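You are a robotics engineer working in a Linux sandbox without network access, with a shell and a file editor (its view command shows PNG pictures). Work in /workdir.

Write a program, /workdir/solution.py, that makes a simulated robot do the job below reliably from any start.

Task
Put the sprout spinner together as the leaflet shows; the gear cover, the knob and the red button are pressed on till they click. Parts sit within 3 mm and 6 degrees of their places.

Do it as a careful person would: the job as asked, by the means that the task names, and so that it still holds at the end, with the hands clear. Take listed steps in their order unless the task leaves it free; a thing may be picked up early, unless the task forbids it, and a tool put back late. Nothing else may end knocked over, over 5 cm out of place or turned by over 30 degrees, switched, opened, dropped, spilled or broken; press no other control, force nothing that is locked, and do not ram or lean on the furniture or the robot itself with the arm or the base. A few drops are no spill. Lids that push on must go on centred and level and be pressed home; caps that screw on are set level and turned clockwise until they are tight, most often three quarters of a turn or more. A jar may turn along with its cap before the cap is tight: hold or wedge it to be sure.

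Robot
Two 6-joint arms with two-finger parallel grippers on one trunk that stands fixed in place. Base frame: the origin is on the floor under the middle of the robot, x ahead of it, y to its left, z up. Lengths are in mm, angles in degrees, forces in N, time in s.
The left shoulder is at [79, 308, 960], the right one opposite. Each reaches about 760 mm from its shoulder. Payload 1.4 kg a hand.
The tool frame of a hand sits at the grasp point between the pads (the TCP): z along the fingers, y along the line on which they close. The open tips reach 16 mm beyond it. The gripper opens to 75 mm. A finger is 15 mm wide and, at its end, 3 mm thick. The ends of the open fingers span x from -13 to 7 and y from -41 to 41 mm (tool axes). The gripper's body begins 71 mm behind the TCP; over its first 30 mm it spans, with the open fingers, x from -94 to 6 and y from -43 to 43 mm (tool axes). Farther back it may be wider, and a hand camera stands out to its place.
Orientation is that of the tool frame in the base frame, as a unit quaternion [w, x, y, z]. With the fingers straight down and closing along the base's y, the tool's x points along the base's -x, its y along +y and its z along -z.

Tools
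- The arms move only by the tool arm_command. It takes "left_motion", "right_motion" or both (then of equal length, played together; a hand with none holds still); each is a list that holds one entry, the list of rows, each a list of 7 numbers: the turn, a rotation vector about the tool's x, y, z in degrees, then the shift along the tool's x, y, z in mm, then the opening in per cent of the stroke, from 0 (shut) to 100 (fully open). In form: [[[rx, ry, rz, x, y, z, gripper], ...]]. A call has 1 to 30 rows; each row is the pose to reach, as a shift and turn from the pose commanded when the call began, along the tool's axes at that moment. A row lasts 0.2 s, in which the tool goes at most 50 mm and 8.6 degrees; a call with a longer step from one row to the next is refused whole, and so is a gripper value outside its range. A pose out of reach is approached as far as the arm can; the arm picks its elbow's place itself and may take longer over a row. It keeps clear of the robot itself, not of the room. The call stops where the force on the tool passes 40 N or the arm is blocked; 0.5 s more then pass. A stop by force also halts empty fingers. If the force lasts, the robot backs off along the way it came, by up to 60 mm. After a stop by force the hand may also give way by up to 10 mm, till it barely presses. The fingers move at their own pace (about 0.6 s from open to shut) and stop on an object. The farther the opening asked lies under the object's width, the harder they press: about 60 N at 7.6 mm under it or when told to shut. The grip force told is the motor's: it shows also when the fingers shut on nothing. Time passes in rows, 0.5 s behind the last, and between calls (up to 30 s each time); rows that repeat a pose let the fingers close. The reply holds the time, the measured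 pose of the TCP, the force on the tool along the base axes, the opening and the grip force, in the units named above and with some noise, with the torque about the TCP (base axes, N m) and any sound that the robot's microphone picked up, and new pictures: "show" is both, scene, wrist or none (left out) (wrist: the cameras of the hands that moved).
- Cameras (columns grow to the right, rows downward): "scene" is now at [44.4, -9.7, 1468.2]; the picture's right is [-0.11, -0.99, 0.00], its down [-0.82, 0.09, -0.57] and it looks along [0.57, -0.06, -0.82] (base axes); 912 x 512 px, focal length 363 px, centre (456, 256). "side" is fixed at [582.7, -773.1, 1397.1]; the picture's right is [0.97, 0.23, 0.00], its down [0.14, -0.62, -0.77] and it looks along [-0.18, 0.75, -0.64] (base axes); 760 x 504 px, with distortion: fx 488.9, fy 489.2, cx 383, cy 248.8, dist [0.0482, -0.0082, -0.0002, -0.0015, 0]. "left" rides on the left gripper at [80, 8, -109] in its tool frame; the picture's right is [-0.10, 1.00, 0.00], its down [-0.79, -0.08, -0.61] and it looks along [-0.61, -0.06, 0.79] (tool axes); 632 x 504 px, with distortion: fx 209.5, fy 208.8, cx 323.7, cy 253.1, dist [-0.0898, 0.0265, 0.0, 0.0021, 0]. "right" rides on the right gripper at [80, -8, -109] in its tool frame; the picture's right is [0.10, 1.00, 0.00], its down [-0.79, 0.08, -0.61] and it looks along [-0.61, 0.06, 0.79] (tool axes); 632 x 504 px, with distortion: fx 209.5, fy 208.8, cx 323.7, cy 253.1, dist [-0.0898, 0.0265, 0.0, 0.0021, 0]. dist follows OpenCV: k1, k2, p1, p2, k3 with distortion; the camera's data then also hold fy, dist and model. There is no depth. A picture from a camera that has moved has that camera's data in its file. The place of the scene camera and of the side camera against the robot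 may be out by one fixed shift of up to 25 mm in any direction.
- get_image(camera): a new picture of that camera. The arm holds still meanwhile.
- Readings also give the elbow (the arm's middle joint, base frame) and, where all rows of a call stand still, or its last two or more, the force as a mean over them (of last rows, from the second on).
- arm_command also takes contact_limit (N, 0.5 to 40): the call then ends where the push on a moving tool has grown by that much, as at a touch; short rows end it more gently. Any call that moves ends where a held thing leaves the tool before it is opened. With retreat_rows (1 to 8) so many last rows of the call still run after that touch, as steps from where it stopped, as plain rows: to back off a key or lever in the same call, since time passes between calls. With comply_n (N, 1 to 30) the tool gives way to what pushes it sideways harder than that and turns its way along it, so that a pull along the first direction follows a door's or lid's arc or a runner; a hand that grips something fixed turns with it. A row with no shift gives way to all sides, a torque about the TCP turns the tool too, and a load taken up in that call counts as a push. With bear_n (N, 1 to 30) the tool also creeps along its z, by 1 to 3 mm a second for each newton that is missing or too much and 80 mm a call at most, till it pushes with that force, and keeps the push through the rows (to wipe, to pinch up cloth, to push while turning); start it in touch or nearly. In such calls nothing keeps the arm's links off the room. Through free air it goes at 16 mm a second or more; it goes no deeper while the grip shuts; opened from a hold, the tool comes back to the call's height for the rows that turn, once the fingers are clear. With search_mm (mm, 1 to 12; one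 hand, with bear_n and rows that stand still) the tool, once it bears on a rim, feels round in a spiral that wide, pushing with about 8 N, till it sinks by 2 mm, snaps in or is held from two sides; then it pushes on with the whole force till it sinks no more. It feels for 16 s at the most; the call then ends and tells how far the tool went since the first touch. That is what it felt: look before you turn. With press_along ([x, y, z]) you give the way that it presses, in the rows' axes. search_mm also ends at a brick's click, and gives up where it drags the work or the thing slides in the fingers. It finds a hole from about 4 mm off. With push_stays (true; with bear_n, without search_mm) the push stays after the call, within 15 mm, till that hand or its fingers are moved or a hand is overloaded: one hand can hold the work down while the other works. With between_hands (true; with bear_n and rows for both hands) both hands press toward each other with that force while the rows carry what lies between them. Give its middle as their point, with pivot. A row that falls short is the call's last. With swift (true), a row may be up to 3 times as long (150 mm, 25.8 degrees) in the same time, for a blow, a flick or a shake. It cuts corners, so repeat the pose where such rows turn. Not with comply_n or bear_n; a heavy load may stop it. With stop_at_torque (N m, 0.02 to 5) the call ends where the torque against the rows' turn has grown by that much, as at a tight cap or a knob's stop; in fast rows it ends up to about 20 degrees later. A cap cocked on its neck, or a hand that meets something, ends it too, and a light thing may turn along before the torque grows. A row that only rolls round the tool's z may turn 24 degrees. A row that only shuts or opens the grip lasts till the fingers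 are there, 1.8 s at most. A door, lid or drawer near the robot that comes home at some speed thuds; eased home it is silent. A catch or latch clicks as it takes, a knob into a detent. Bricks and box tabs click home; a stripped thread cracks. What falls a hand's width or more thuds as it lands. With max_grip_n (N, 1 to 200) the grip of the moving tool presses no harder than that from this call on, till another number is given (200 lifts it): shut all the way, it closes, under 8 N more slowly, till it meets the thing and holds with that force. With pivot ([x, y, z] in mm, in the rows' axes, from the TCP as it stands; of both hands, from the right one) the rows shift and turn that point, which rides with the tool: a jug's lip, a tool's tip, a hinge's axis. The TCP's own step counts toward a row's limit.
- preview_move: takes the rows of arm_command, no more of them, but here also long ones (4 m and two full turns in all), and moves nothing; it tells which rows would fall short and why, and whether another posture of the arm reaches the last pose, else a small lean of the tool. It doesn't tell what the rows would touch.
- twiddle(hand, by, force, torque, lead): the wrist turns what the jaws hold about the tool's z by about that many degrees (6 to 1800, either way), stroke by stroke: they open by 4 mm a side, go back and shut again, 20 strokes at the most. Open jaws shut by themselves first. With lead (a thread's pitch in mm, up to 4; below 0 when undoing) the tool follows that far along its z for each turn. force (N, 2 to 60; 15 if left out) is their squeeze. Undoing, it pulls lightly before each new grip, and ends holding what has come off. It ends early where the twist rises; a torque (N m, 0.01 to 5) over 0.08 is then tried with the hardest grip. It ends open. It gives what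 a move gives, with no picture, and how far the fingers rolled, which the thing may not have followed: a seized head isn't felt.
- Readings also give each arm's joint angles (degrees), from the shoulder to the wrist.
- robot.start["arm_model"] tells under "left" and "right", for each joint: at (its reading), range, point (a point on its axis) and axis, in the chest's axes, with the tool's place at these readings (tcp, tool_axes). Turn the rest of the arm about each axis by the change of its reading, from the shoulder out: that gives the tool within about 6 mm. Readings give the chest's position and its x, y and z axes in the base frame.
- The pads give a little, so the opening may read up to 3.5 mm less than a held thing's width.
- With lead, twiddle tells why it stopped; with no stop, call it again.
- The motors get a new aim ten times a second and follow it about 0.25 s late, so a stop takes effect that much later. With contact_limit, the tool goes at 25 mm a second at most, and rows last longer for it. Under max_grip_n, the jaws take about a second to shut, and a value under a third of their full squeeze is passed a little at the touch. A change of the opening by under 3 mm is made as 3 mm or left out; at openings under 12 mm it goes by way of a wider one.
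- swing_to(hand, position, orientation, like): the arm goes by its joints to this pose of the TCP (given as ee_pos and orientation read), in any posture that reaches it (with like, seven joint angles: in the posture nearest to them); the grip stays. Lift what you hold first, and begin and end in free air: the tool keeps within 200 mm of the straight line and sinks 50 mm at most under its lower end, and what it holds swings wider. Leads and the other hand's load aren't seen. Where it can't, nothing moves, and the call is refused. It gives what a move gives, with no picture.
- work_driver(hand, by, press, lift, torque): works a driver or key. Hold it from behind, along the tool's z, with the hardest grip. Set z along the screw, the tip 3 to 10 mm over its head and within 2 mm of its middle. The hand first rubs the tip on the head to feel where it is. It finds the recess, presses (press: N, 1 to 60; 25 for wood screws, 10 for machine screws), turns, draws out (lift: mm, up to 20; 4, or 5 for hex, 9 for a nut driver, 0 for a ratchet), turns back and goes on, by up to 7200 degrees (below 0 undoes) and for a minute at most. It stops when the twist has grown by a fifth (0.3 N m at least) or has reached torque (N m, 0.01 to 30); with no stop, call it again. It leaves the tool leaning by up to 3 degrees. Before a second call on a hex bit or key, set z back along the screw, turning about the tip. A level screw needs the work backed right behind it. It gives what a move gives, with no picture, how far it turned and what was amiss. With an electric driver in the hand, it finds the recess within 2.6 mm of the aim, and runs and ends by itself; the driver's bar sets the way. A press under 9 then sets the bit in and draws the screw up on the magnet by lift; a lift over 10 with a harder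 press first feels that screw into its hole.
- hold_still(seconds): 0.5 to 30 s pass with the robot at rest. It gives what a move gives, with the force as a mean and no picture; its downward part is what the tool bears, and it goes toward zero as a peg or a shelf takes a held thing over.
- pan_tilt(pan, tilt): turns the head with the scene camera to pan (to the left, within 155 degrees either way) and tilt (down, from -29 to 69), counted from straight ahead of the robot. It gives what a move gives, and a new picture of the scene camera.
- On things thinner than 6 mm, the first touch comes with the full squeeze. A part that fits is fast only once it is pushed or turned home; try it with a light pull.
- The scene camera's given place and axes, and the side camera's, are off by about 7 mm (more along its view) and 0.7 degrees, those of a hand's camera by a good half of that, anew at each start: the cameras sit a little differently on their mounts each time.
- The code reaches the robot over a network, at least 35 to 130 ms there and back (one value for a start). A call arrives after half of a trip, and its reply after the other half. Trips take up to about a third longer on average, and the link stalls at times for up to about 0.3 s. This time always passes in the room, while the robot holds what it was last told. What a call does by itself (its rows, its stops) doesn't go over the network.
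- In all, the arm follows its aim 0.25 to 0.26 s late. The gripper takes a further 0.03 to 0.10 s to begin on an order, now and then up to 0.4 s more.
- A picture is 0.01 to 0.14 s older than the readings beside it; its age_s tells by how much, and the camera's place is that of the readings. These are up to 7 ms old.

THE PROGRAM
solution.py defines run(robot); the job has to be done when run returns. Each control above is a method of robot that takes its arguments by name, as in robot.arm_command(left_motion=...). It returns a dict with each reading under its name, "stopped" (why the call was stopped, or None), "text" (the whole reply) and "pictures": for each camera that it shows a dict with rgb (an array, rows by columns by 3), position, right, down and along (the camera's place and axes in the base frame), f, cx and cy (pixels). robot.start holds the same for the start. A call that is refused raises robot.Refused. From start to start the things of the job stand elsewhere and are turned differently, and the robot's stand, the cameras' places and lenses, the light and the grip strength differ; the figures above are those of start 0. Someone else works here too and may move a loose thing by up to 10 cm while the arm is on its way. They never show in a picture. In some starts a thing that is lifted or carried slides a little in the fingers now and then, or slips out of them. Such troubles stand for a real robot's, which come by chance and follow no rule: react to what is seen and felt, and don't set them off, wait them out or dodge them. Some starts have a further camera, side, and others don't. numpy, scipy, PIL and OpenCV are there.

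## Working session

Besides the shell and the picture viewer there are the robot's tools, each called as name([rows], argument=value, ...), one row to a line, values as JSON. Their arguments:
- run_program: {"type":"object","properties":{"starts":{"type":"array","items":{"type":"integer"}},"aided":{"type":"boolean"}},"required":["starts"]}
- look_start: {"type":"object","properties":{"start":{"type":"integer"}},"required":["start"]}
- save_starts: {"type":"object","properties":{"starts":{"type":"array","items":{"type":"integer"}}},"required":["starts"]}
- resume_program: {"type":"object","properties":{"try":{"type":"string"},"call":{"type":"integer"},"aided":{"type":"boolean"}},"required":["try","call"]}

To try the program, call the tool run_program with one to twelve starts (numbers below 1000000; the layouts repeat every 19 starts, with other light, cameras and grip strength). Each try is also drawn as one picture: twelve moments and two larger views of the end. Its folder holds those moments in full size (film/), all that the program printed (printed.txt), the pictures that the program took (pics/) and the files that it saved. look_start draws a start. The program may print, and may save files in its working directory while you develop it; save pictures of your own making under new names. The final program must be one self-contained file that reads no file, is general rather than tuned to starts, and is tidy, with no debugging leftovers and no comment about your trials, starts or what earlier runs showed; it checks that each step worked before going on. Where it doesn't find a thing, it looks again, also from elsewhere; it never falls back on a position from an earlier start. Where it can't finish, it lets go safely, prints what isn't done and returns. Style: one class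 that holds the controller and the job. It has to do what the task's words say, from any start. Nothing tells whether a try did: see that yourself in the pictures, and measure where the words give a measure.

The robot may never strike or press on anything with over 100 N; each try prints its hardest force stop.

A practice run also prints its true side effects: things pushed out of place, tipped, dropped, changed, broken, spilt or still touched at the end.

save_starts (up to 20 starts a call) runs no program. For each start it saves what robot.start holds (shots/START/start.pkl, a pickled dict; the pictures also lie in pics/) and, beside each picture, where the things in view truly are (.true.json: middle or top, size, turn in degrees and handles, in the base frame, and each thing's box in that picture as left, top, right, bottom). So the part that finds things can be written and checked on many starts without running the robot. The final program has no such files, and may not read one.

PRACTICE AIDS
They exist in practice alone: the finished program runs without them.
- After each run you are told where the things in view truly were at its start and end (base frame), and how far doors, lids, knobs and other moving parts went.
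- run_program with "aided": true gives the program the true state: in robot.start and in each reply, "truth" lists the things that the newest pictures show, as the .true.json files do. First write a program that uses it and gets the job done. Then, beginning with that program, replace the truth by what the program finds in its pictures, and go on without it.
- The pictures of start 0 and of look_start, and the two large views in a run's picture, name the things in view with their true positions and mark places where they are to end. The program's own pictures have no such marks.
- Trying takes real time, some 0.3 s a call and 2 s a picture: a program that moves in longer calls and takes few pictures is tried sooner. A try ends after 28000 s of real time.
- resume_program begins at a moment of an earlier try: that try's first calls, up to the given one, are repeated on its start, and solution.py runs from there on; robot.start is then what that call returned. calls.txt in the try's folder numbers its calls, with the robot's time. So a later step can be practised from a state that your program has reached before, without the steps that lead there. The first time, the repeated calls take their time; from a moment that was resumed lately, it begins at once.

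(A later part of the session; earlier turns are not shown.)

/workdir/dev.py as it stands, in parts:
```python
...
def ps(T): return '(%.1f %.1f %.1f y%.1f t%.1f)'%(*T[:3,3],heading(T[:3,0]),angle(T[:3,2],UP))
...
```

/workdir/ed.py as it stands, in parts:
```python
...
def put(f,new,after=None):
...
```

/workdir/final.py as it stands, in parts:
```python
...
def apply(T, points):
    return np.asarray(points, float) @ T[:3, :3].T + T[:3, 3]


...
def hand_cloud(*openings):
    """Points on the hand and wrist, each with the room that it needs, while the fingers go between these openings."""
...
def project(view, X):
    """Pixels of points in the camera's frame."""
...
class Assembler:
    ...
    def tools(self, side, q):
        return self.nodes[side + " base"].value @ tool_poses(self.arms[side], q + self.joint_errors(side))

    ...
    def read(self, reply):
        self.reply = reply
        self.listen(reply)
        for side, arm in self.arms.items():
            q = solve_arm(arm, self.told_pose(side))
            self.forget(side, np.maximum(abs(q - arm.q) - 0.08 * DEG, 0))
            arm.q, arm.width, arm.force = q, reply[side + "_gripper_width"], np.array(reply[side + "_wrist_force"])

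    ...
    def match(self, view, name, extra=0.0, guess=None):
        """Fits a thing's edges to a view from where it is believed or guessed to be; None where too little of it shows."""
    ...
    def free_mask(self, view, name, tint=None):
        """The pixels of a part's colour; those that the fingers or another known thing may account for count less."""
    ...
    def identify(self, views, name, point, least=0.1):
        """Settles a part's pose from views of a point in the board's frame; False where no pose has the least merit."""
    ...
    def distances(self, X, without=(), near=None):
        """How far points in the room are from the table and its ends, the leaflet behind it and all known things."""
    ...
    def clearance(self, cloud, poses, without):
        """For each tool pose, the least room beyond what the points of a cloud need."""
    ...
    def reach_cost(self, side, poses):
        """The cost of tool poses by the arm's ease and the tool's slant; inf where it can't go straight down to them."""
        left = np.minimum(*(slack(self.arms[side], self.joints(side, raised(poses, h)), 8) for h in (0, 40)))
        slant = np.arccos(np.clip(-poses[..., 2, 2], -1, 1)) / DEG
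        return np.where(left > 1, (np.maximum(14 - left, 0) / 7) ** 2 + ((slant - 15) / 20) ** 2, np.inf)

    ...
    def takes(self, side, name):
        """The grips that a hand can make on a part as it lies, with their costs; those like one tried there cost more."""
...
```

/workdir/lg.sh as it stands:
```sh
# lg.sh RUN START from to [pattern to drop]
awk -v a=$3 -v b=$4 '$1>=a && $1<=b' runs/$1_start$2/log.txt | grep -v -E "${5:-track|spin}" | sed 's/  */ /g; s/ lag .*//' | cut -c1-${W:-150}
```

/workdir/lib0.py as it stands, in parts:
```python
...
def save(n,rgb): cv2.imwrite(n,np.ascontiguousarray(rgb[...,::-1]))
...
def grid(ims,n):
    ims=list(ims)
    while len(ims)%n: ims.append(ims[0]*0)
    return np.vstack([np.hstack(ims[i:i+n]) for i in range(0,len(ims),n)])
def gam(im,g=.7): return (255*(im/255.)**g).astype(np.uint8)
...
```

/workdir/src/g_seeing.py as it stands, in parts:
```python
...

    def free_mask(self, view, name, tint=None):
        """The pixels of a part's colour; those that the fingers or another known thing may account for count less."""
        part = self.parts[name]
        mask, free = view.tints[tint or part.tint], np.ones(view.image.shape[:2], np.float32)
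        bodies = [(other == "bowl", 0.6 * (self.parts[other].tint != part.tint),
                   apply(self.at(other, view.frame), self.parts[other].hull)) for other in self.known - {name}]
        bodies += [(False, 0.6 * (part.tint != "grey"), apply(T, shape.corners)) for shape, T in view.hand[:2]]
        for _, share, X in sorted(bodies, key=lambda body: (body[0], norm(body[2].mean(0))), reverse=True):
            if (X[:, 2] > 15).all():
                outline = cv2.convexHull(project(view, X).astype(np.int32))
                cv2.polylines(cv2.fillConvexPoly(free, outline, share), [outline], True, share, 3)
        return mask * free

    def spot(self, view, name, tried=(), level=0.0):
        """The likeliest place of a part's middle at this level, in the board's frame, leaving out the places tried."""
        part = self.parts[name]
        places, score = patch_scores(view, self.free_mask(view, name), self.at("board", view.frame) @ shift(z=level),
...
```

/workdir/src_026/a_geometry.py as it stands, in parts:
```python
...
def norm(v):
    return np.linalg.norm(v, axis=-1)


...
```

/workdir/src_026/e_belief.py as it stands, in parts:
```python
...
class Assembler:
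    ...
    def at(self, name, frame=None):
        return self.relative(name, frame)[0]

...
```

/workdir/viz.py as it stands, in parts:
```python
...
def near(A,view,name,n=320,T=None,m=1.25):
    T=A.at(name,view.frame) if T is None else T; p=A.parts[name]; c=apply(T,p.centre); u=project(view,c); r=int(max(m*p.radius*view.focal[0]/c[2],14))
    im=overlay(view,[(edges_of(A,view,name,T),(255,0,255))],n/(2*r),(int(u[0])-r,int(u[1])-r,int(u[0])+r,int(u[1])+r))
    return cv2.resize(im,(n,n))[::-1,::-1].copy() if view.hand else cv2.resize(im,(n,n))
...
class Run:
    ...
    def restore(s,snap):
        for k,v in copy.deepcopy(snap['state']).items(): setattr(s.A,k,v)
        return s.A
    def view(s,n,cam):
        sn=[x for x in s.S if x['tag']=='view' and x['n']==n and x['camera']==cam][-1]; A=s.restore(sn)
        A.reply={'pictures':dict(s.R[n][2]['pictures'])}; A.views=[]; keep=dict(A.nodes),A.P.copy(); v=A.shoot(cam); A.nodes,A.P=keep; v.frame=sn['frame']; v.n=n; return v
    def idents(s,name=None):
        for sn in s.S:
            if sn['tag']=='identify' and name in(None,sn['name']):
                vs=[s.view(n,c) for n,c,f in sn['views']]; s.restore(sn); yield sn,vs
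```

View /workdir/v/a.png

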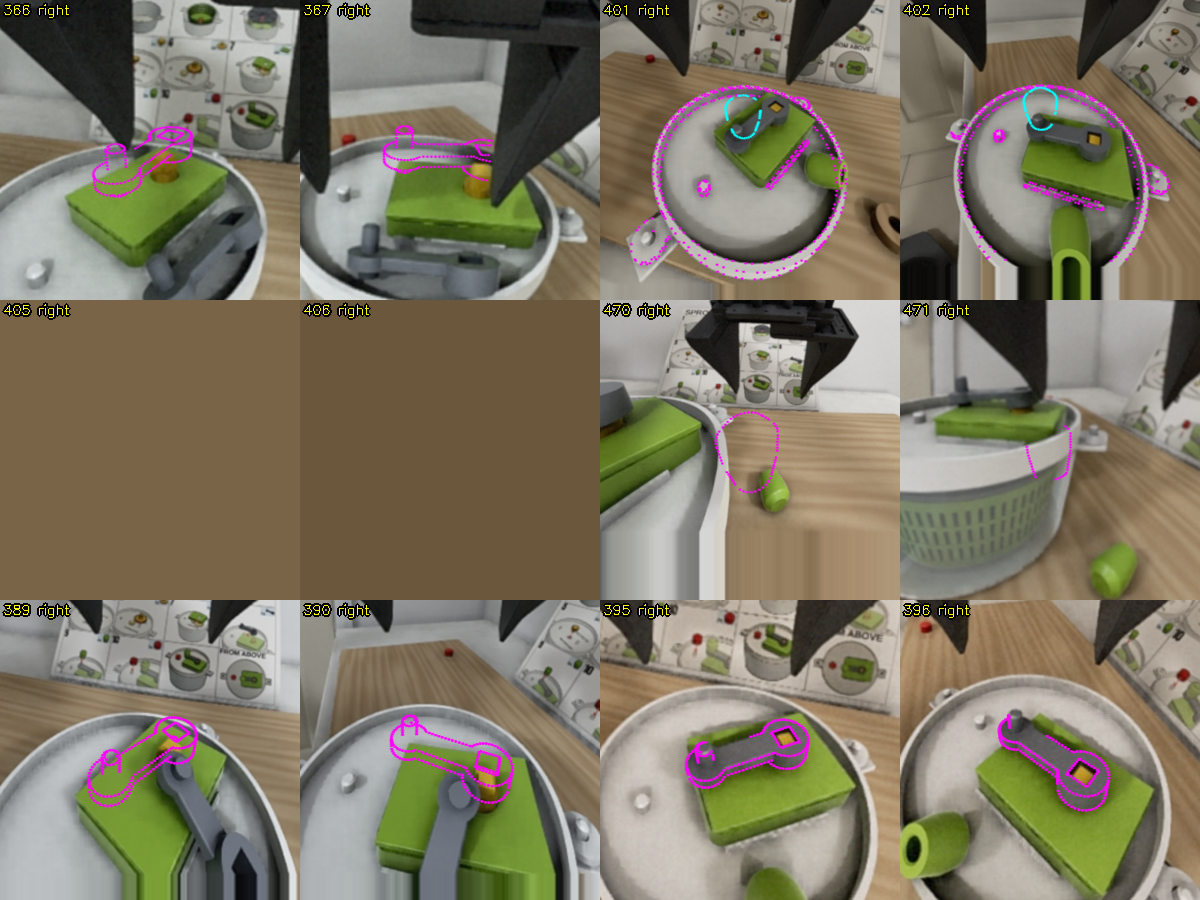

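```bash
cd /workdir; bash lg.sh 027 15 422 512 "track .* (board|bowl|lid|gear cover|basket|plate|small gear|large gear) |spin|settle|regain|square" | head -90 | cut -c1-135
```

```text
422 IDENT knob 0.77 (407.9 176.1 766.0 y52.1 t81.8) 0.2s
422 PLAN knob left cost 7.6 pitch 12/70 yaw -11/31 w 23.0 to (432.9 6.2 864.6 y45.8 t6.9) 0.3s
422 TAKE knob
425 track left knob OK q0.71 c1.00 s4 d[ 0.4 -1.5 5.4 0.2 0. -0.1] | q0.64 c0.99 s8 d[ 0.4 -1.6 1.4 0.3 -0.8 1.7]
427 track left knob OK q0.63 c1.00 s3 d[-0.9 -0.8 3.3 -0.1 -0.1 0.2]
428 glide -15.4 went -13.3 over 2.2 F [1.1 0. 1. ] 
429 glide -2.2 went -2.3 over 2.0 F [ 0.3 -0.4 0.3] 
429 descend left -0.9
430 grip 0 w 21.6 f 50.5
430 track left knob OK q0.80 c1.00 s3 d[-0.3 -1.2 2.7 0.1 -0.6 -0.1]
431 glide 22.6 went 15.8 over -5.2 F [ 0.5 0.5 -0.3] 
431 track left knob OK q0.81 c1.00 s1 d[-0. 0.3 -1.3 0.8 -0.1 0. ] | q0.81 c1.00 s1 d[-0. 0.3 -1.8 0.9 -0.2 0.1]
431 load knob True [ 1.7 -0.4 -0.3 0.7 0.6 0. ] w 21.6 
431 INSERT knob
433 track left crank OK q0.49 c0.84 s1 d[-0.1 -0.5 0.9 0. -0.1 0.1] | q0.50 c0.84 s15 d[-0. -0.4 0.8 -0.6 -2.5 -1.2]
433 track left knob OK q0.64 c0.98 s1 d[ 0.1 0.2 -1.3 0.3 0.3 -0.3] | q0.64 c0.98 s2 d[ 0.3 0.2 -1.8 0.1 -0. 0.2]
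433 load knob True [ 1.8 -0.3 -0.4 0.6 0.8 -0.2] w 21.6 (-4.9 1.0 34.2 y-74.8 t0.7)
438 track left crank OK q0.71 c0.88 s2 d[-0.3 -0.7 1.3 0.4 -0.2 -0.1] | q0.65 c0.88 s20 d[-0.1 -0.6 1. 0.2 -3. -1. ]
438 track left knob OK q0.67 c0.98 s1 d[ 0.1 0.2 -1.6 0.5 -0. -0. ] | q0.67 c0.98 s4 d[ 0.3 0.2 -2.1 0.5 -0.4 0.8]
438 load knob True [ 1.9 -0.3 -0.5 0.5 1. -0. ] w 21.6 (-1.9 0.1 15.2 y-75.0 t0.2)
439 glide -7.2 went -2.9 over 4.4 F [ 0.3 -0.6 1.6] (-1.7 -0.0 12.4 y-74.9 t0.1)
440 glide -4.6 went -0.2 over 8.8 F [-0.2 -0.7 2.1] (-2.2 -1.2 12.3 y-74.9 t0.8)
441 track left crank OK q0.51 c0.91 s3 d[-0.7 -0.4 1. 0.5 0. -0.3] | q0.59 c0.90 s183 d[-0.9 -0.3 1.2 1.6 9.6 2.5]
441 track left knob OK q0.64 c0.98 s1 d[ 0.1 0.2 -1.5 0. -0. 0. ] | q0.65 c0.98 s2 d[ 0.2 0.2 -1.9 0.1 -0.2 0.6]
441 load knob True [ 2. -0.1 -0.6 0.5 1.1 0. ] w 21.6 (-2.2 -1.4 12.6 y-74.8 t1.0)
442 press 6 ['gear cover'] over 8.5 (-2.2 -3.2 12.5 y-74.9 t2.3)
443 track left crank OK q0.49 c0.89 s2 d[-0.3 -0. 0.6 -0.1 0.1 -0.6] | q0.58 c0.92 s222 d[ -0.2 0.1 0.3 -0.7 -10.6 -4.4]
443 track left knob OK q0.59 c0.98 s0 d[ 0.1 0.2 -1.2 -0.2 0. -0. ] | q0.61 c0.97 s1 d[ 0.1 0.2 -1.8 -0.4 -0.1 0.4]
443 load knob True [ 2.1 -0.1 -0.7 0.5 0.9 0. ] w 21.6 (-2.1 -2.8 12.5 y-74.8 t2.4)
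444 stir [ -2.9 -1. -12.6] 2.5 over 0.8 (1.7 -0.0 5.0 y-74.8 t1.5)
445 glide -5.0 went -1.7 over 4.1 F [-0.1 0.2 1.3] (0.9 -0.4 3.2 y-74.9 t1.3)
446 glide -4.9 went -0.6 over 8.4 F [-0.7 0.7 2.2] (-0.5 -0.7 2.5 y-74.8 t1.3)
447 track left crank NO q0.03 c0.65 s0 d[ 0. 0. -0. 0. 0. -0.] | q0.12 c0.58 s273 d[-0.3 -0.1 0.4 -2.8 7.3 -6.7]
447 track left knob OK q0.42 c0.89 s0 d[ 0.1 0.2 -1.3 0.2 -0.1 0.1] | q0.42 c0.89 s1 d[ 0.1 0.3 -1.8 0.3 -0.2 0.5]
447 load knob True [ 2.2 -0. -0.8 0.5 1. 0.1] w 21.6 (-0.1 -0.8 2.5 y-74.8 t1.2)
448 press 9 ['gear cover'] over 7.8 (0.0 -2.8 2.1 y-74.6 t2.0)
449 press 15 ['gear cover'] over -8.6 (14.4 0.0 -13.1 y-74.6 t4.2)
450 press 21 ['gear cover'] over -11.1 (15.0 0.8 -15.6 y-74.8 t4.5)
451 press 24.5 ['gear cover'] over -11.2 (15.0 -0.1 -15.7 y-74.9 t4.6)
451 WORK knob 0 False 13 h -15.7
452 glide 29.4 went 34.0 over -6.6 F [0. 0.3 0. ] (1.3 0.7 17.0 y-74.8 t1.7)
453 track left crank NO q0.06 c0.15 s0 d[-0.1 -0.1 0.2 0. 0. -0.2] | q0.06 c0.15 s3 d[-0. 0. 0. 0.4 -0.9 -0.7]
453 track left knob OK q0.63 c0.98 s1 d[ 0. 0.3 -1.4 0.1 -0.1 0.3] | q0.62 c0.98 s1 d[ 0.1 0.3 -1.8 0.1 -0.2 0.6]
453 load knob True [ 2.2 0. -1. 0.4 1.1 0.4] w 21.6 (2.4 0.7 16.5 y-74.9 t2.0)
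457 track left crank NO q0.05 c0.14 s0 d[-0. -0. 0.1 -0. 0.1 -0.2] | q0.09 c0.15 s109 d[-0.1 -0.1 0.2 1.5 -6.2 -4.3]
457 track left knob OK q0.65 c0.99 s0 d[ 0. 0.3 -1.2 0. -0.1 0.2] | q0.63 c0.99 s1 d[ 0.1 0.3 -1.4 0.1 -0.2 0.6]
457 load knob True [ 2.3 0.1 -1. 0.4 1.1 0.5] w 21.6 (-2.0 -0.4 17.7 y-74.8 t0.1)
460 track left crank NO q0.05 c0.15 s0 d[-0. -0. 0. 0.1 -0. 0.1] | q0.13 c0.13 s163 d[-0.3 -0.7 0.3 -5.5 5.6 -1.9]
460 track left knob OK q0.63 c0.99 s0 d[ 0. 0.3 -1.2 -0. -0. 0.1] | q0.62 c0.99 s1 d[ 0.1 0.3 -1.3 0.1 -0.2 0.6]
460 load knob True [ 2.3 0.1 -1.1 0.4 1.1 0.6] w 21.6 (-1.7 -0.2 17.1 y-75.0 t0.3)
467 track left crank NO q0.05 c0.15 s0 d[ 0.2 0.2 -0.4 -0. 0. -0.1] | q0.10 c0.14 s262 d[-0.1 -0.5 0.1 -5.1 9.7 -0.2]
467 track left knob OK q0.65 c0.99 s0 d[ 0. 0.3 -1.2 0.1 -0.1 0.2] | q0.65 c0.99 s1 d[ 0.1 0.3 -1.4 0.1 -0.2 0.5]
467 load knob True [ 2.3 0.1 -1.2 0.3 1.2 0.7] w 21.6 (-1.1 0.5 15.8 y-74.7 t0.1)
468 glide -7.8 went -6.2 over 1.7 F [-0.5 0.3 0.9] (-1.3 0.7 9.6 y-74.8 t0.3)
469 glide -5.0 went -5.1 over 1.6 F [-0.6 0.2 -0.6] (-0.5 0.8 4.6 y-74.8 t0.3)
470 glide -5.0 went -4.5 over 2.1 F [-1.2 -0.4 0.6] (-0.7 0.8 0.0 y-74.8 t0.4)
471 glide -5.0 went -5.9 over 1.2 F [ 0.6 -0.6 0.5] (0.4 0.8 -5.8 y-74.8 t0.3)
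472 glide -5.0 went -4.6 over 1.6 F [0.1 0.6 0.9] (0.6 0.8 -10.4 y-74.8 t0.3)
473 glide -5.0 went -0.3 over 6.3 F [-0.9 -0.3 2.7] (0.7 0.2 -10.6 y-74.7 t0.6)
474 glide -3.0 went -0.4 over 8.9 F [-0.6 0.3 2.3] (0.8 -0.1 -10.9 y-74.9 t0.8)
475 track left crank NO q0.05 c0.26 s0 d[-0. -0. 0. 0. 0. 0.] | q0.15 c0.26 s135 d[ 0.1 0.1 -0.1 0.3 4.9 6.9]
475 track left knob OK q0.46 c0.75 s0 d[-0. 0.2 -0.8 -0. -0. 0. ] | q0.46 c0.75 s1 d[ 0. 0.3 -0.3 0. 0. -0. ]
475 load knob True [ 2.3 0.1 -1.3 0.3 1.1 0.7] w 21.6 (0.5 0.2 -10.2 y-74.9 t0.8)
476 press 6 ['gear cover'] over 8.9 (0.6 -1.0 -10.0 y-74.8 t2.0)
477 track left crank NO q0.09 c0.10 s0 d[ 0. 0.1 -0.1 0. -0. -0. ] | q0.09 c0.10 s0 d[ 0. 0.1 -0.1 0.4 -0.1 -0.1]
477 track left knob OK q0.48 c0.70 s0 d[ 0. 0.2 -0.5 -0. -0. 0. ] | q0.48 c0.69 s0 d[ 0. 0.2 -0. 0.1 -0. 0. ]
477 load knob True [ 2.3 0.1 -1.3 0.3 1.1 0.7] w 21.6 (0.8 -0.9 -9.8 y-74.7 t2.0)
478 stir [-0.9 -0.1 9.9] 3.0 over 8.5 (2.8 -2.4 -10.0 y-74.5 t1.8)
479 track left crank NO q0.08 c0.09 s0 d[ 0.1 0.1 -0.2 0. -0. 0. ] | q0.10 c0.11 s7 d[ 0. 0.1 -0.1 0.3 1. 1.5]
479 track left knob OK q0.50 c0.78 s0 d[ 0. 0.1 -0.4 0. 0. -0. ] | q0.50 c0.79 s0 d[ 0. 0.2 0. 0.1 -0. -0. ]
479 load knob True [ 2.2 0.1 -1.4 0.3 1.2 0.7] w 21.6 (2.7 -2.5 -9.9 y-74.5 t1.8)
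479 WORK knob 1 False 12 h -9.9
480 glide 43.4 went 29.7 over -5.1 F [ 0.4 -0.6 -1.3] (0.6 -0.6 19.6 y-74.5 t1.5)
481 track left crank NO q0.05 c0.17 s0 d[-0. -0. 0.1 -0. 0. -0.1] | q0.10 c0.18 s170 d[-0.2 -0.4 0. -4. 7.7 -1.1]
481 track left knob OK q0.64 c0.98 s0 d[ 0.1 0.1 -0.8 0. -0.1 0.2] | q0.64 c0.98 s0 d[ 0.1 0.1 -1. -0.2 -0.2 0.5]
481 load knob True [ 2.3 0.2 -1.4 0.3 1.2 0.9] w 21.6 (0.7 -0.3 18.5 y-74.5 t1.6)
485 track left crank NO q0.06 c0.17 s0 d[-0. -0.1 0.1 -0. 0.1 -0.2] | q0.11 c0.19 s222 d[ 0.1 -0.3 -0.2 -5.5 8.3 -0.5]
485 track left knob OK q0.63 c0.98 s0 d[ 0.1 0.1 -0.7 0.1 -0.1 0.2] | q0.63 c0.98 s1 d[ 0.2 0.1 -0.9 0.1 -0.2 0.6]
485 load knob True [ 2.4 0.2 -1.5 0.2 1.3 1.1] w 21.6 (-1.6 -0.1 17.0 y-75.0 t0.3)
489 track left crank NO q0.04 c0.15 s0 d[ 0. 0. -0.1 0. 0. 0. ] | q0.10 c0.21 s155 d[-0.4 -0.6 0.5 -4.3 6.1 -2.6]
489 track left knob OK q0.61 c0.98 s0 d[ 0.1 0.1 -0.8 0.3 -0.1 0.2] | q0.62 c0.98 s1 d[ 0.1 0.1 -1. 0.3 -0.2 0.5]
489 load knob True [ 2.4 0.3 -1.5 0.2 1.4 1.2] w 21.6 (-1.7 0.5 14.9 y-75.0 t0.2)
490 glide -6.9 went -5.7 over 1.2 F [ 0.1 -0.3 0.6] (-1.6 0.2 9.2 y-75.0 t0.3)
491 glide -5.0 went -3.9 over 2.3 F [ 0.4 -0.3 0.9] (-1.8 0.6 5.2 y-75.0 t0.5)
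492 glide -5.0 went -5.3 over 2.0 F [-0.5 0.1 0.2] (0.0 0.7 0.2 y-75.1 t0.4)
493 glide -5.0 went -6.7 over 0.4 F [-1. 0.4 1.2] (1.0 0.2 -6.4 y-75.1 t0.2)
494 glide -5.0 went -3.9 over 1.5 F [-0.4 0.2 -0.3] (0.9 0.4 -10.4 y-75.1 t0.3)
495 glide -5.0 went -0.5 over 6.0 F [-1.7 2.5 2.7] (1.2 -0.3 -10.8 y-75.1 t0.3)
496 glide -3.0 went 0.0 over 9.0 F [-0.9 0.7 2.9] (1.4 -0.7 -10.7 y-75.1 t0.9)
497 track left crank NO q0.03 c0.24 s0 d[ 0. 0. -0. 0. -0. -0.] | q0.04 c0.24 s5 d[ 0. 0.1 -0.1 0.7 -0.7 -1.2]
```

```bash
cd /workdir; cat > t61.py <<'E'
import glob,re
for f in sorted(glob.glob('runs/02[0-7]_start*/log.txt')):
    L=open(f).read().split('\n'); plan=None
    for k,l in enumerate(L):
        m=re.match(r' *(\d+) (PLAN|LYING) (.*) (left|right) cost ([\d.]+) pitch (\d+)/(\d+)',l)
        if m: 
            plans=(plan or []) if plan and plan[0][0]==m[1] else []
            plan=plans+[m.groups()]
        if ' INSERT ' in l and plan and int(plan[0][6])>44:
            w=[x.split('WORK ')[1] for x in L[k:k+400] if ' WORK '+plan[0][2] in x][:3]
            print(f[5:-8],plan[0],w)
E
python t61.py; echo; grep -c "does not go" runs/02[0-7]_start*/log.txt | grep -v ":0"
```

```text
021_start56 ('343', 'PLAN', 'knob', 'right', '4.2', '22', '53') ['knob 0 True 9 h 0.6']
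022_start57 ('112', 'PLAN', 'lid', 'right', '8.5', '50', '50') ['lid 0 True 5 h -0.0']
022_start75 ('318', 'PLAN', 'knob', 'right', '5.3', '20', '60') ['knob 0 True 7 h -0.1']
025_start95 ('110', 'PLAN', 'lid', 'right', '7.7', '50', '50') ['lid 0 True 8 h 0.2']
027_start0 ('148', 'PLAN', 'lid', 'right', '7.6', '50', '50') ['lid 0 True 5 h 0.2']
027_start0 ('497', 'PLAN', 'knob', 'right', '16.1', '13', '87') ['knob 0 True 8 h -0.8']
027_start0 ('529', 'PLAN', 'knob', 'right', '16.4', '5', '87') ['knob 0 True 8 h -0.8']
027_start15 ('422', 'PLAN', 'knob', 'left', '7.6', '12', '70') ['knob 0 False 13 h -15.7', 'knob 1 False 12 h -9.9', 'knob 2 False 12 h -9.7']
027_start17 ('398', 'PLAN', 'crank', 'right', '7.1', '50', '50') ['crank 0 True 5 h 0.5']

runs/021_start29/log.txt:11
runs/021_start30/log.txt:12
runs/021_start32/log.txt:8
runs/021_start40/log.txt:1
runs/027_start15/log.txt:10
```

```bash
cd /workdir; cat > t62.py <<'E'
from viz import *
def cases():
    for s,name,n in ((4,'crank',367),(10,'knob',471),(11,'crank',390),(8,'small gear',251)):
        r=Run('runs/027_start%d'%s); sn=[x for x in r.S if x['tag']=='plan' and x['n']==n][0]; A=r.restore(sn)
        for a in A.arms.values(): a.tried={}
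        yield s,name,A
if __name__=='__main__':
  for s,name,A in cases():
    print(s,name,ps(A.at(name)),'bowl',ps(A.at('bowl')),'min dist',A.distances(apply(A.at(name),A.parts[name].cloud),(name,)).min().round(1))
    for side in SIDES:
        holds=A.holds(name); tools=A.at(name)@holds['tool']; rc=A.reach_cost(side,tools); ok=np.isfinite(rc)
        low=np.array([A.clearance(hand_cloud(h['opening'],h['width']),t[None],(name,))[0] for h,t in zip(holds[ok],tools[ok])])
        tight=np.array([A.clearance(hand_cloud(h['width']+6,h['width']),t[None],(name,))[0] for h,t in zip(holds[ok],tools[ok])])
        print('  ',side,len(holds),'reach',ok.sum(),'takes',len(A.takes(side,name)),'low',np.sort(low)[::-1][:6].round(1),'tight',np.sort(tight)[::-1][:6].round(1))
E
python t62.py; cat src/f_motion.py | head -210
```

```text
4 crank (478.4 -52.5 845.3 y148.6 t31.1) bowl (484.1 10.3 759.9 y-27.4 t0.2) min dist -0.5
   left 811 reach 62 takes 0 low [-0.5 -0.7 -0.7 -0.9 -0.9 -0.9] tight [-0.5 -0.5 -0.5 -0.5 -0.5 -0.5]
   right 811 reach 19 takes 0 low [-0.5 -0.5 -0.5 -0.5 -0.5 -0.9] tight [-0.5 -0.5 -0.5 -0.5 -0.5 -0.5]
10 knob (554.0 -73.7 770.4 y-78.0 t93.0) bowl (474.9 16.8 758.7 y-29.8 t0.2) min dist 0.1
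   left 1728 reach 162 takes 0 low [-7.5 -7.5 -7.5 -7.8 -7.8 -7.8] tight [-7.5 -7.5 -7.5 -7.8 -7.8 -7.8]
   right 1728 reach 128 takes 0 low [-3.6 -3.8 -4.1 -4.3 -4.3 -4.3] tight [-2.2 -2.4 -2.5 -2.7 -2.9 -2.9]
11 crank (482.4 -54.4 838.3 y65.8 t127.8) bowl (484.6 -3.1 759.9 y-30.1 t0.2) min dist -0.8
   left 811 reach 17 takes 0 low [-0.5 -0.7 -0.9 -1.1 -1.4 -1.4] tight [-0.5 -0.7 -0.9 -0.9 -0.9 -1.1]
   right 811 reach 123 takes 0 low [-0.5 -0.5 -0.5 -0.5 -0.5 -0.5] tight [-0.5 -0.5 -0.5 -0.5 -0.5 -0.5]
8 small gear (490.4 -2.0 823.1 y-134.6 t7.0) bowl (487.2 -1.9 756.8 y-45.2 t0.2) min dist -0.8
   left 720 reach 80 takes 0 low [-0.5 -0.5 -0.5 -0.5 -0.5 -0.5] tight [-0.5 -0.5 -0.5 -0.5 -0.5 -0.5]
   right 720 reach 67 takes 0 low [-0.5 -0.5 -0.5 -0.5 -0.5 -0.5] tight [-0.5 -0.5 -0.5 -0.5 -0.5 -0.5]

    # ------------------------------------------------------------ moving

    def told_pose(self, side):
        w, x, y, z = self.reply[side + "_orientation"]
        return pose(Rotation.from_quat([x, y, z, w]).as_matrix(), self.reply[side + "_ee_pos"])

    def listen(self, reply):
        """A click comes from the part in the hand, if that is one that clicks."""
        if any(sound in str(reply.get("heard")) for sound in ("snap", "click")):
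            self.clicked |= {arm.held for arm in self.arms.values() if arm.held in SEATS and SEATS[arm.held].click}

    def read(self, reply):
        self.reply = reply
        self.listen(reply)
        for side, arm in self.arms.items():
            q = solve_arm(arm, self.told_pose(side))
            self.forget(side, np.maximum(abs(q - arm.q) - 0.08 * DEG, 0))
            arm.q, arm.width, arm.force = q, reply[side + "_gripper_width"], np.array(reply[side + "_wrist_force"])

    def command(self, control, **arguments):
        try:
            self.read(control(**arguments))
        except self.robot.Refused as refusal:
            raise Mishap(f"a move was refused: {refusal}") from None

    def play(self, side, aims, **options):
        """Sends rows of aims for the joints; a stop is a mishap."""
        arm = self.arms[side]
        path = np.vstack([arm.aim, aims])
        aims = np.vstack([np.linspace(a, b, 2 + int(n))[1:] for a, b, n in zip(path, path[1:], efforts(arm, path, 45))])
        for first in range(0, len(aims), 30):
            some = aims[first:first + 30]
            rows = [[*rotvec(T) / DEG, *T[:3, 3], arm.opening / 0.75]
                    for T in inv(tool_poses(arm, arm.aim)) @ tool_poses(arm, some)]
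            last = options if first + 30 >= len(aims) else {}
            self.command(self.robot.arm_command, **{side + "_motion": [np.round(rows, 4).tolist()]}, **last)
            arm.aim = some[-1]
            if self.reply["stopped"] or "out of reach" in self.reply["text"]:
                arm.aim, arm.unsure = arm.q, True
                if "left the tool" in str(self.reply["stopped"]):
                    arm.gripped = np.inf
                raise Mishap(f"the {side} arm was stopped: {self.reply['stopped'] or 'out of reach'}")

    def line(self, side, start, goal):
        """Joint readings along the straight way between two tool poses."""
        way = gap(goal, start)
        return self.joints(side, np.array([nudge(start, way * share) for share in np.linspace(0, 1, 12)]))

    def within_limits(self, side, q):
        arm = self.arms[side]
        return np.clip(q, arm.low - 1.5 * DEG, arm.high + 1.5 * DEG)

    def glide(self, side, way, pace, **options):
        """Shifts the aim straight along a short way, so that joints that need not move stay as they are."""
        arm, start = self.arms[side], self.tools(side, self.arms[side].aim - self.arms[side].lag)
        path = self.within_limits(side, self.line(side, start, nudge(start, np.r_[way, 0, 0, 0])) + arm.lag)
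        rows = paced(arm, path, pace)
        self.play(side, np.vstack([rows, rows[-1]]), **options)

    def grip(self, side, opening, **options):
        arm = self.arms[side]
        arm.opening = opening
        self.play(side, np.array([arm.aim] * 4), **options)

    def route(self, side, goal, *openings):
        """Three legs of joint readings that lead up, over whatever stands in the way, and down to the goal."""
        arm, best = self.arms[side], None
        start = self.tools(side, arm.aim - arm.lag)
        for height in min(start[2, 3], goal[2, 3]) + np.arange(0, 300, 15):
            up, down = (self.within_limits(side, self.line(side, T, raised(T, max(height - T[2, 3], 0)))) for T in (start, goal))
            over = np.linspace(up[-1], down[-1], 30)
            bent = [leg[1:][slack(arm, leg[1:]) < -1.4] for leg in (up, down)]
            room = self.room(side, self.tools(side, np.vstack([over, *bent])), *openings, without=["table ends"]).min()
            if best is None or room > best[0] + 1:
                best = room, (up, over, down[::-1])
            if room > 13:
                break
        if best[0] < 3:
            raise Mishap(f"no free way for the {side} hand")
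        return best[1]

    def check_free(self, side):
        """A push on a hand that should be in free air is a mishap, which may have shifted the bowl."""
        arm = self.arms[side]
        if arm.force[2] > 4 and self.at(side, "board")[2, 3] < 250 or norm(arm.force) > 14:
            arm.unsure, self.stack_lost = True, bool(self.placed)
            raise Mishap(f"the {side} hand has met something")

    def travel(self, side, goal, opening=None, **options):
        """Takes the tool to a pose. The fingers go to a new opening only once they are up and clear of things."""
        arm = self.arms[side]
        self.regain(side)
        legs = self.route(side, goal, arm.width, opening or arm.width)
        up, over, down = (paced(arm, self.within_limits(side, leg + arm.lag), pace) if abs(leg[-1] - leg[0]).max() > 1e-4
                          else leg[:0] for leg, pace in zip(legs, (15, 25 if arm.held else 35, 15)))
        if opening and opening != arm.opening:
            if len(up):
                self.play(side, up)
            arm.opening, up = opening, up[:0]
        rows = np.vstack([arm.aim, up, over, down])
        self.play(side, np.vstack([rows, rows[-1], rows[-1]]), **options)
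        self.check_free(side)
        if norm(self.tools(side, arm.aim - arm.lag)[:3, 3] - self.at(side)[:3, 3]) > 10:
            arm.lag = arm.aim - arm.q
        arm.unsure = abs(arm.aim - arm.q).max() > 3.5 * DEG
        self.regain(side)

    def park(self, side, **options):
        goal = aimed((400, 370 * SIDES[side], 1120), 10 * SIDES[side], 62)
        if options or norm(gap(goal, self.at(side))[:3]) > 40:
            self.travel(side, goal, **options)

    def miss(self, side, goal, point):
        """How far a point that rides with the tool is beside its goal, with a share for the tool's turn."""
        now = self.at(side)
        return max(norm((apply(goal, point) - apply(now, point))[:2]), norm(gap(goal, now)[3:]) / DEG / 2.5)

    def settle(self, side, goal, point, tolerance):
        """Brings the tool exactly to the goal: the sticky joints always come from the same side, and their lag is learnt."""
        arm, target = self.arms[side], self.joints(side, goal)
        away = self.joints(side, raised(goal, 8)) - target
        away += np.array([0.6, 0, np.copysign(0.6, away[2]), 0, 1.0, 1.5]) * DEG
        shares = np.array([0.5, 1, 1, 0.7, 0.4, 0.2, 0.08, 0, 0])[:, None]
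        for attempt in range(6):
            aim = target + arm.lag
            aims = aim + shares * away
            aims[0] = (arm.aim + aims[1]) / 2
            self.play(side, self.within_limits(side, aims))
            self.forget(side, abs(away))
            self.check_free(side)
            arm.lag = np.clip(arm.lag + (target - arm.q) * (0.6 if attempt else 0.9), -4 * DEG, 4 * DEG)
            if self.miss(side, goal, point) < tolerance * (1 + attempt / 5):
                break
        arm.lag = arm.aim - arm.q

    def overdrive(self, side):
        """How far the aim lies below the tool, beyond its usual lag."""
        arm = self.arms[side]
        return self.at(side)[2, 3] - self.tools(side, arm.aim - arm.lag)[2, 3]

    def descend(self, side, depth, pace, step=20):
        """Goes straight down by depth, or till something holds the tool up; gives what is left of the way."""
        level = self.at(side)[2, 3] - depth
        for _ in range(6 + int(depth / step)):
            self.glide(side, -min(depth + 0.8, step) * UP, pace if depth > 4 else 1.5)
            depth = self.at(side)[2, 3] - level
            if depth < 0.3 or self.overdrive(side) > (6 if self.arms[side].force[2] > 1.5 else 10):
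                break
        return depth

    def lift(self, side, height, pace, **options):
        """Eases off any push and goes straight up by about this height."""
        level = self.at(side)[2, 3] + height
        for _ in range(4):
            self.glide(side, max(level - self.at(side)[2, 3] + self.overdrive(side) + 3, 5) * UP, pace, **options)
            if self.at(side)[2, 3] > level - 4:
                break

    def sink(self, side):
        """Lowers the tool as long as it follows, and leaves it lightly pressed."""
        for _ in range(9):
            if self.overdrive(side) > 7:
                break
            self.glide(side, -np.clip(9 - self.overdrive(side), 3, 5) * UP, 1.5)

    def ease(self, side):
        """Takes back a downward push till the hand barely bears on anything."""
        arm = self.arms[side]
        for _ in range(5):
            if self.overdrive(side) > 4 or arm.unsure and arm.force[2] > 3:
                self.glide(side, max(self.overdrive(side) - 2.5, 3) * UP, 2)

    def swivel(self, side, axis, spins):
        """Turns the tool through these degrees about the upright through a point, as far as there is room."""
        arm = self.arms[side]
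        turned = shift(*axis) @ turns(2, spins * DEG) @ shift(*-axis)
        q = self.joints(side, turned @ self.tools(side, arm.aim - arm.lag))
        room = self.room(side, turned @ self.at(side), arm.width, load=False)
        bad = spins[(slack(arm, q) < 0) | (room < min(room[0] - 0.5, 1))]
        q = q[(spins < bad[bad > 0].min(initial=99)) & (spins > bad[bad < 0].max(initial=-99))]
        self.play(side, np.vstack([q, q[-1]]) + arm.lag)

    def push(self, side, forces):
        """Adds these forces, one a row, to what the hand bears on, by bending its springy joints just so far."""
        arm = self.arms[side]
        extra = forces @ joint_axes(arm, arm.q)[1][:3] / STIFFNESS
        self.play(side, self.within_limits(side, arm.aim + np.vstack([extra, np.zeros((2, 6))])))

    def press(self, side, force):
        """Presses straight down on what the hand already touches, and eases off again."""
        self.push(side, np.outer(np.r_[np.linspace(0.1, 1, 10), 1, 1, 1, np.linspace(0.8, 0.2, 4)], -force * UP))

    def stir(self, side, toward, force):
        """Shoves a part that rests on a rim toward its seat, and then round in circles."""
        t = heading(toward) * DEG + np.r_[np.zeros(6), np.linspace(0, 4 * np.pi, 20)]
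        size = force * np.r_[np.linspace(0.3, 1, 5), 1, np.linspace(0.6, 1, 20)]
        self.push(side, np.c_[size * np.cos(t), size * np.sin(t), 0 * t])

    def regain(self, side):
        """Gives the arm a known aim again where it has lost it, in free air."""
        arm, T = self.arms[side], self.told_pose(side)
        if arm.unsure:
            x, y, z, w = Rotation.from_matrix(T[:3, :3]).as_quat()
            aim = arm.q
            self.command(self.robot.swing_to, hand=side, position=T[:3, 3].tolist(), orientation=[w, x, y, z],
                         like=self.reply[side + "_joint angles"])
            arm.aim, arm.unsure, arm.lag = aim, False, np.zeros(6)
```

```bash
cd /workdir; cat > t63.py <<'E'
from viz import *
r=Run('runs/027_start6'); ims=[]
v=r.view(404,'scene'); A=r.A; m=A.free_mask(v,'knob'); im=gam(np.clip(v.image,0,255),.7); u=project(v,apply(inv(A.at(v.frame)),np.array([480.,-30,800]))).astype(int)
im2=im.copy(); im2[m>0]=np.outer(m[m>0],(255,0,255))
for i in (im,im2): ims.append(cv2.resize(i[u[1]-130:u[1]+70,u[0]-100:u[0]+100],(400,400),interpolation=cv2.INTER_NEAREST))
for sn,vs in r.idents('knob'):
    if sn['n']==406:
        r.A.identify(vs,'knob',sn['place']); ims+=[near(r.A,v,'knob',400,m=6) for v in vs]
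    if sn['n']==402:
        for v in vs:
            im=gam(np.clip(v.image,0,255),.7); m=r.A.free_mask(v,'knob'); im[m>0]=np.outer(m[m>0],(255,0,255)); ims.append(cv2.resize(im[:,64:-64],(400,400))[::-1,::-1])
save('v/a.png',grid(ims,3))
E
python t63.py
```

```text
(no output)
```

View /workdir/v/a.png

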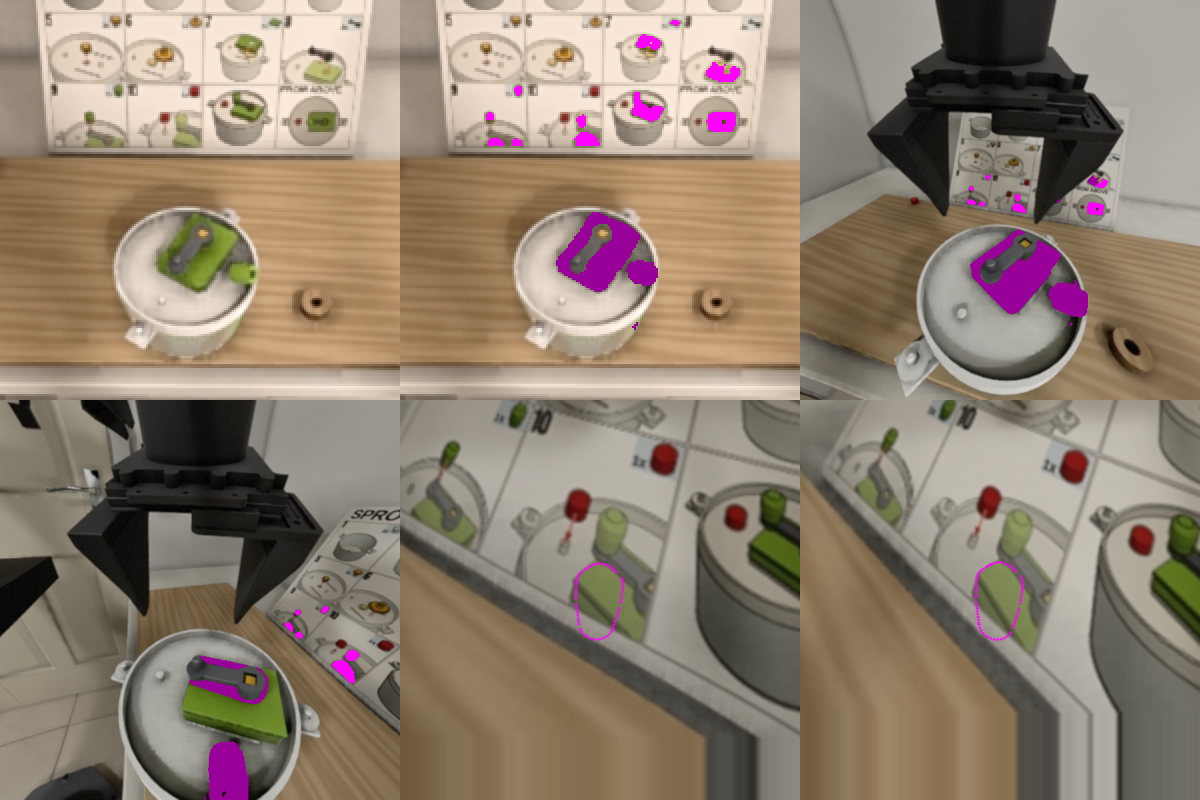

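```bash
cd /workdir; cp -r src src_027; grep -n "def aimed" -A8 src/a_geometry.py src/d_arm.py; grep -n "self.moved\|stack_lost" src/e_belief.py; python - <<'E'
from ed import *
put('g_seeing.py','''
    def free_mask(self, view, name, tint=None):
        """The pixels of a part's colour; those that the fingers or another known thing may account for count less."""
        part, layers = self.parts[name], []
        for other in self.known - {name}:
            alike = self.parts[other].tint == part.tint
            layer = 0 if other == "bowl" else 1 + (alike and HIDDEN_BY.get(other) not in self.placed) + (other not in HIDDEN_BY)
            layers.append((layer, 0.0 if alike else 0.6, apply(self.at(other, view.frame), self.parts[other].hull)))
        layers += [(4, 0.6 * (part.tint != "grey"), apply(T, shape.corners)) for shape, T in view.hand[:2]]
        free = np.ones(view.image.shape[:2], np.float32)
        for _, share, X in sorted(layers, key=lambda layer: (layer[0], -norm(layer[2].mean(0)))):
            if (X[:, 2] > 15).all():
                outline = cv2.convexHull(project(view, X).astype(np.int32))
                cv2.polylines(cv2.fillConvexPoly(free, outline, share), [outline], True, share, 3)
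        return view.tints[tint or part.tint] * free
''')
E
grep -n "self.placed" src/e_belief.py
```

```text
src/d_arm.py:72:def aimed(p, yaw, pitch, roll=0):
src/d_arm.py-73-    """The tool at p with the fingers pitched from straight down toward the heading yaw."""
src/d_arm.py-74-    return pose(rz(yaw) @ rot([0, (180 - pitch) * DEG, 0]) @ rot([roll * DEG, 0, 0]), p)
src/d_arm.py-75-
src/d_arm.py-76-
src/d_arm.py-77-def raised(T, height):
src/d_arm.py-78-    T = np.array(T)
src/d_arm.py-79-    T[..., 2, 3] += height
src/d_arm.py-80-    return T
25:        self.clicked, self.moved, self.stack_lost = set(), [], False
31:        self.nodes, self.known, self.placed, self.white, self.views, self.arms = {}, set(), [], {}, [], {}
```

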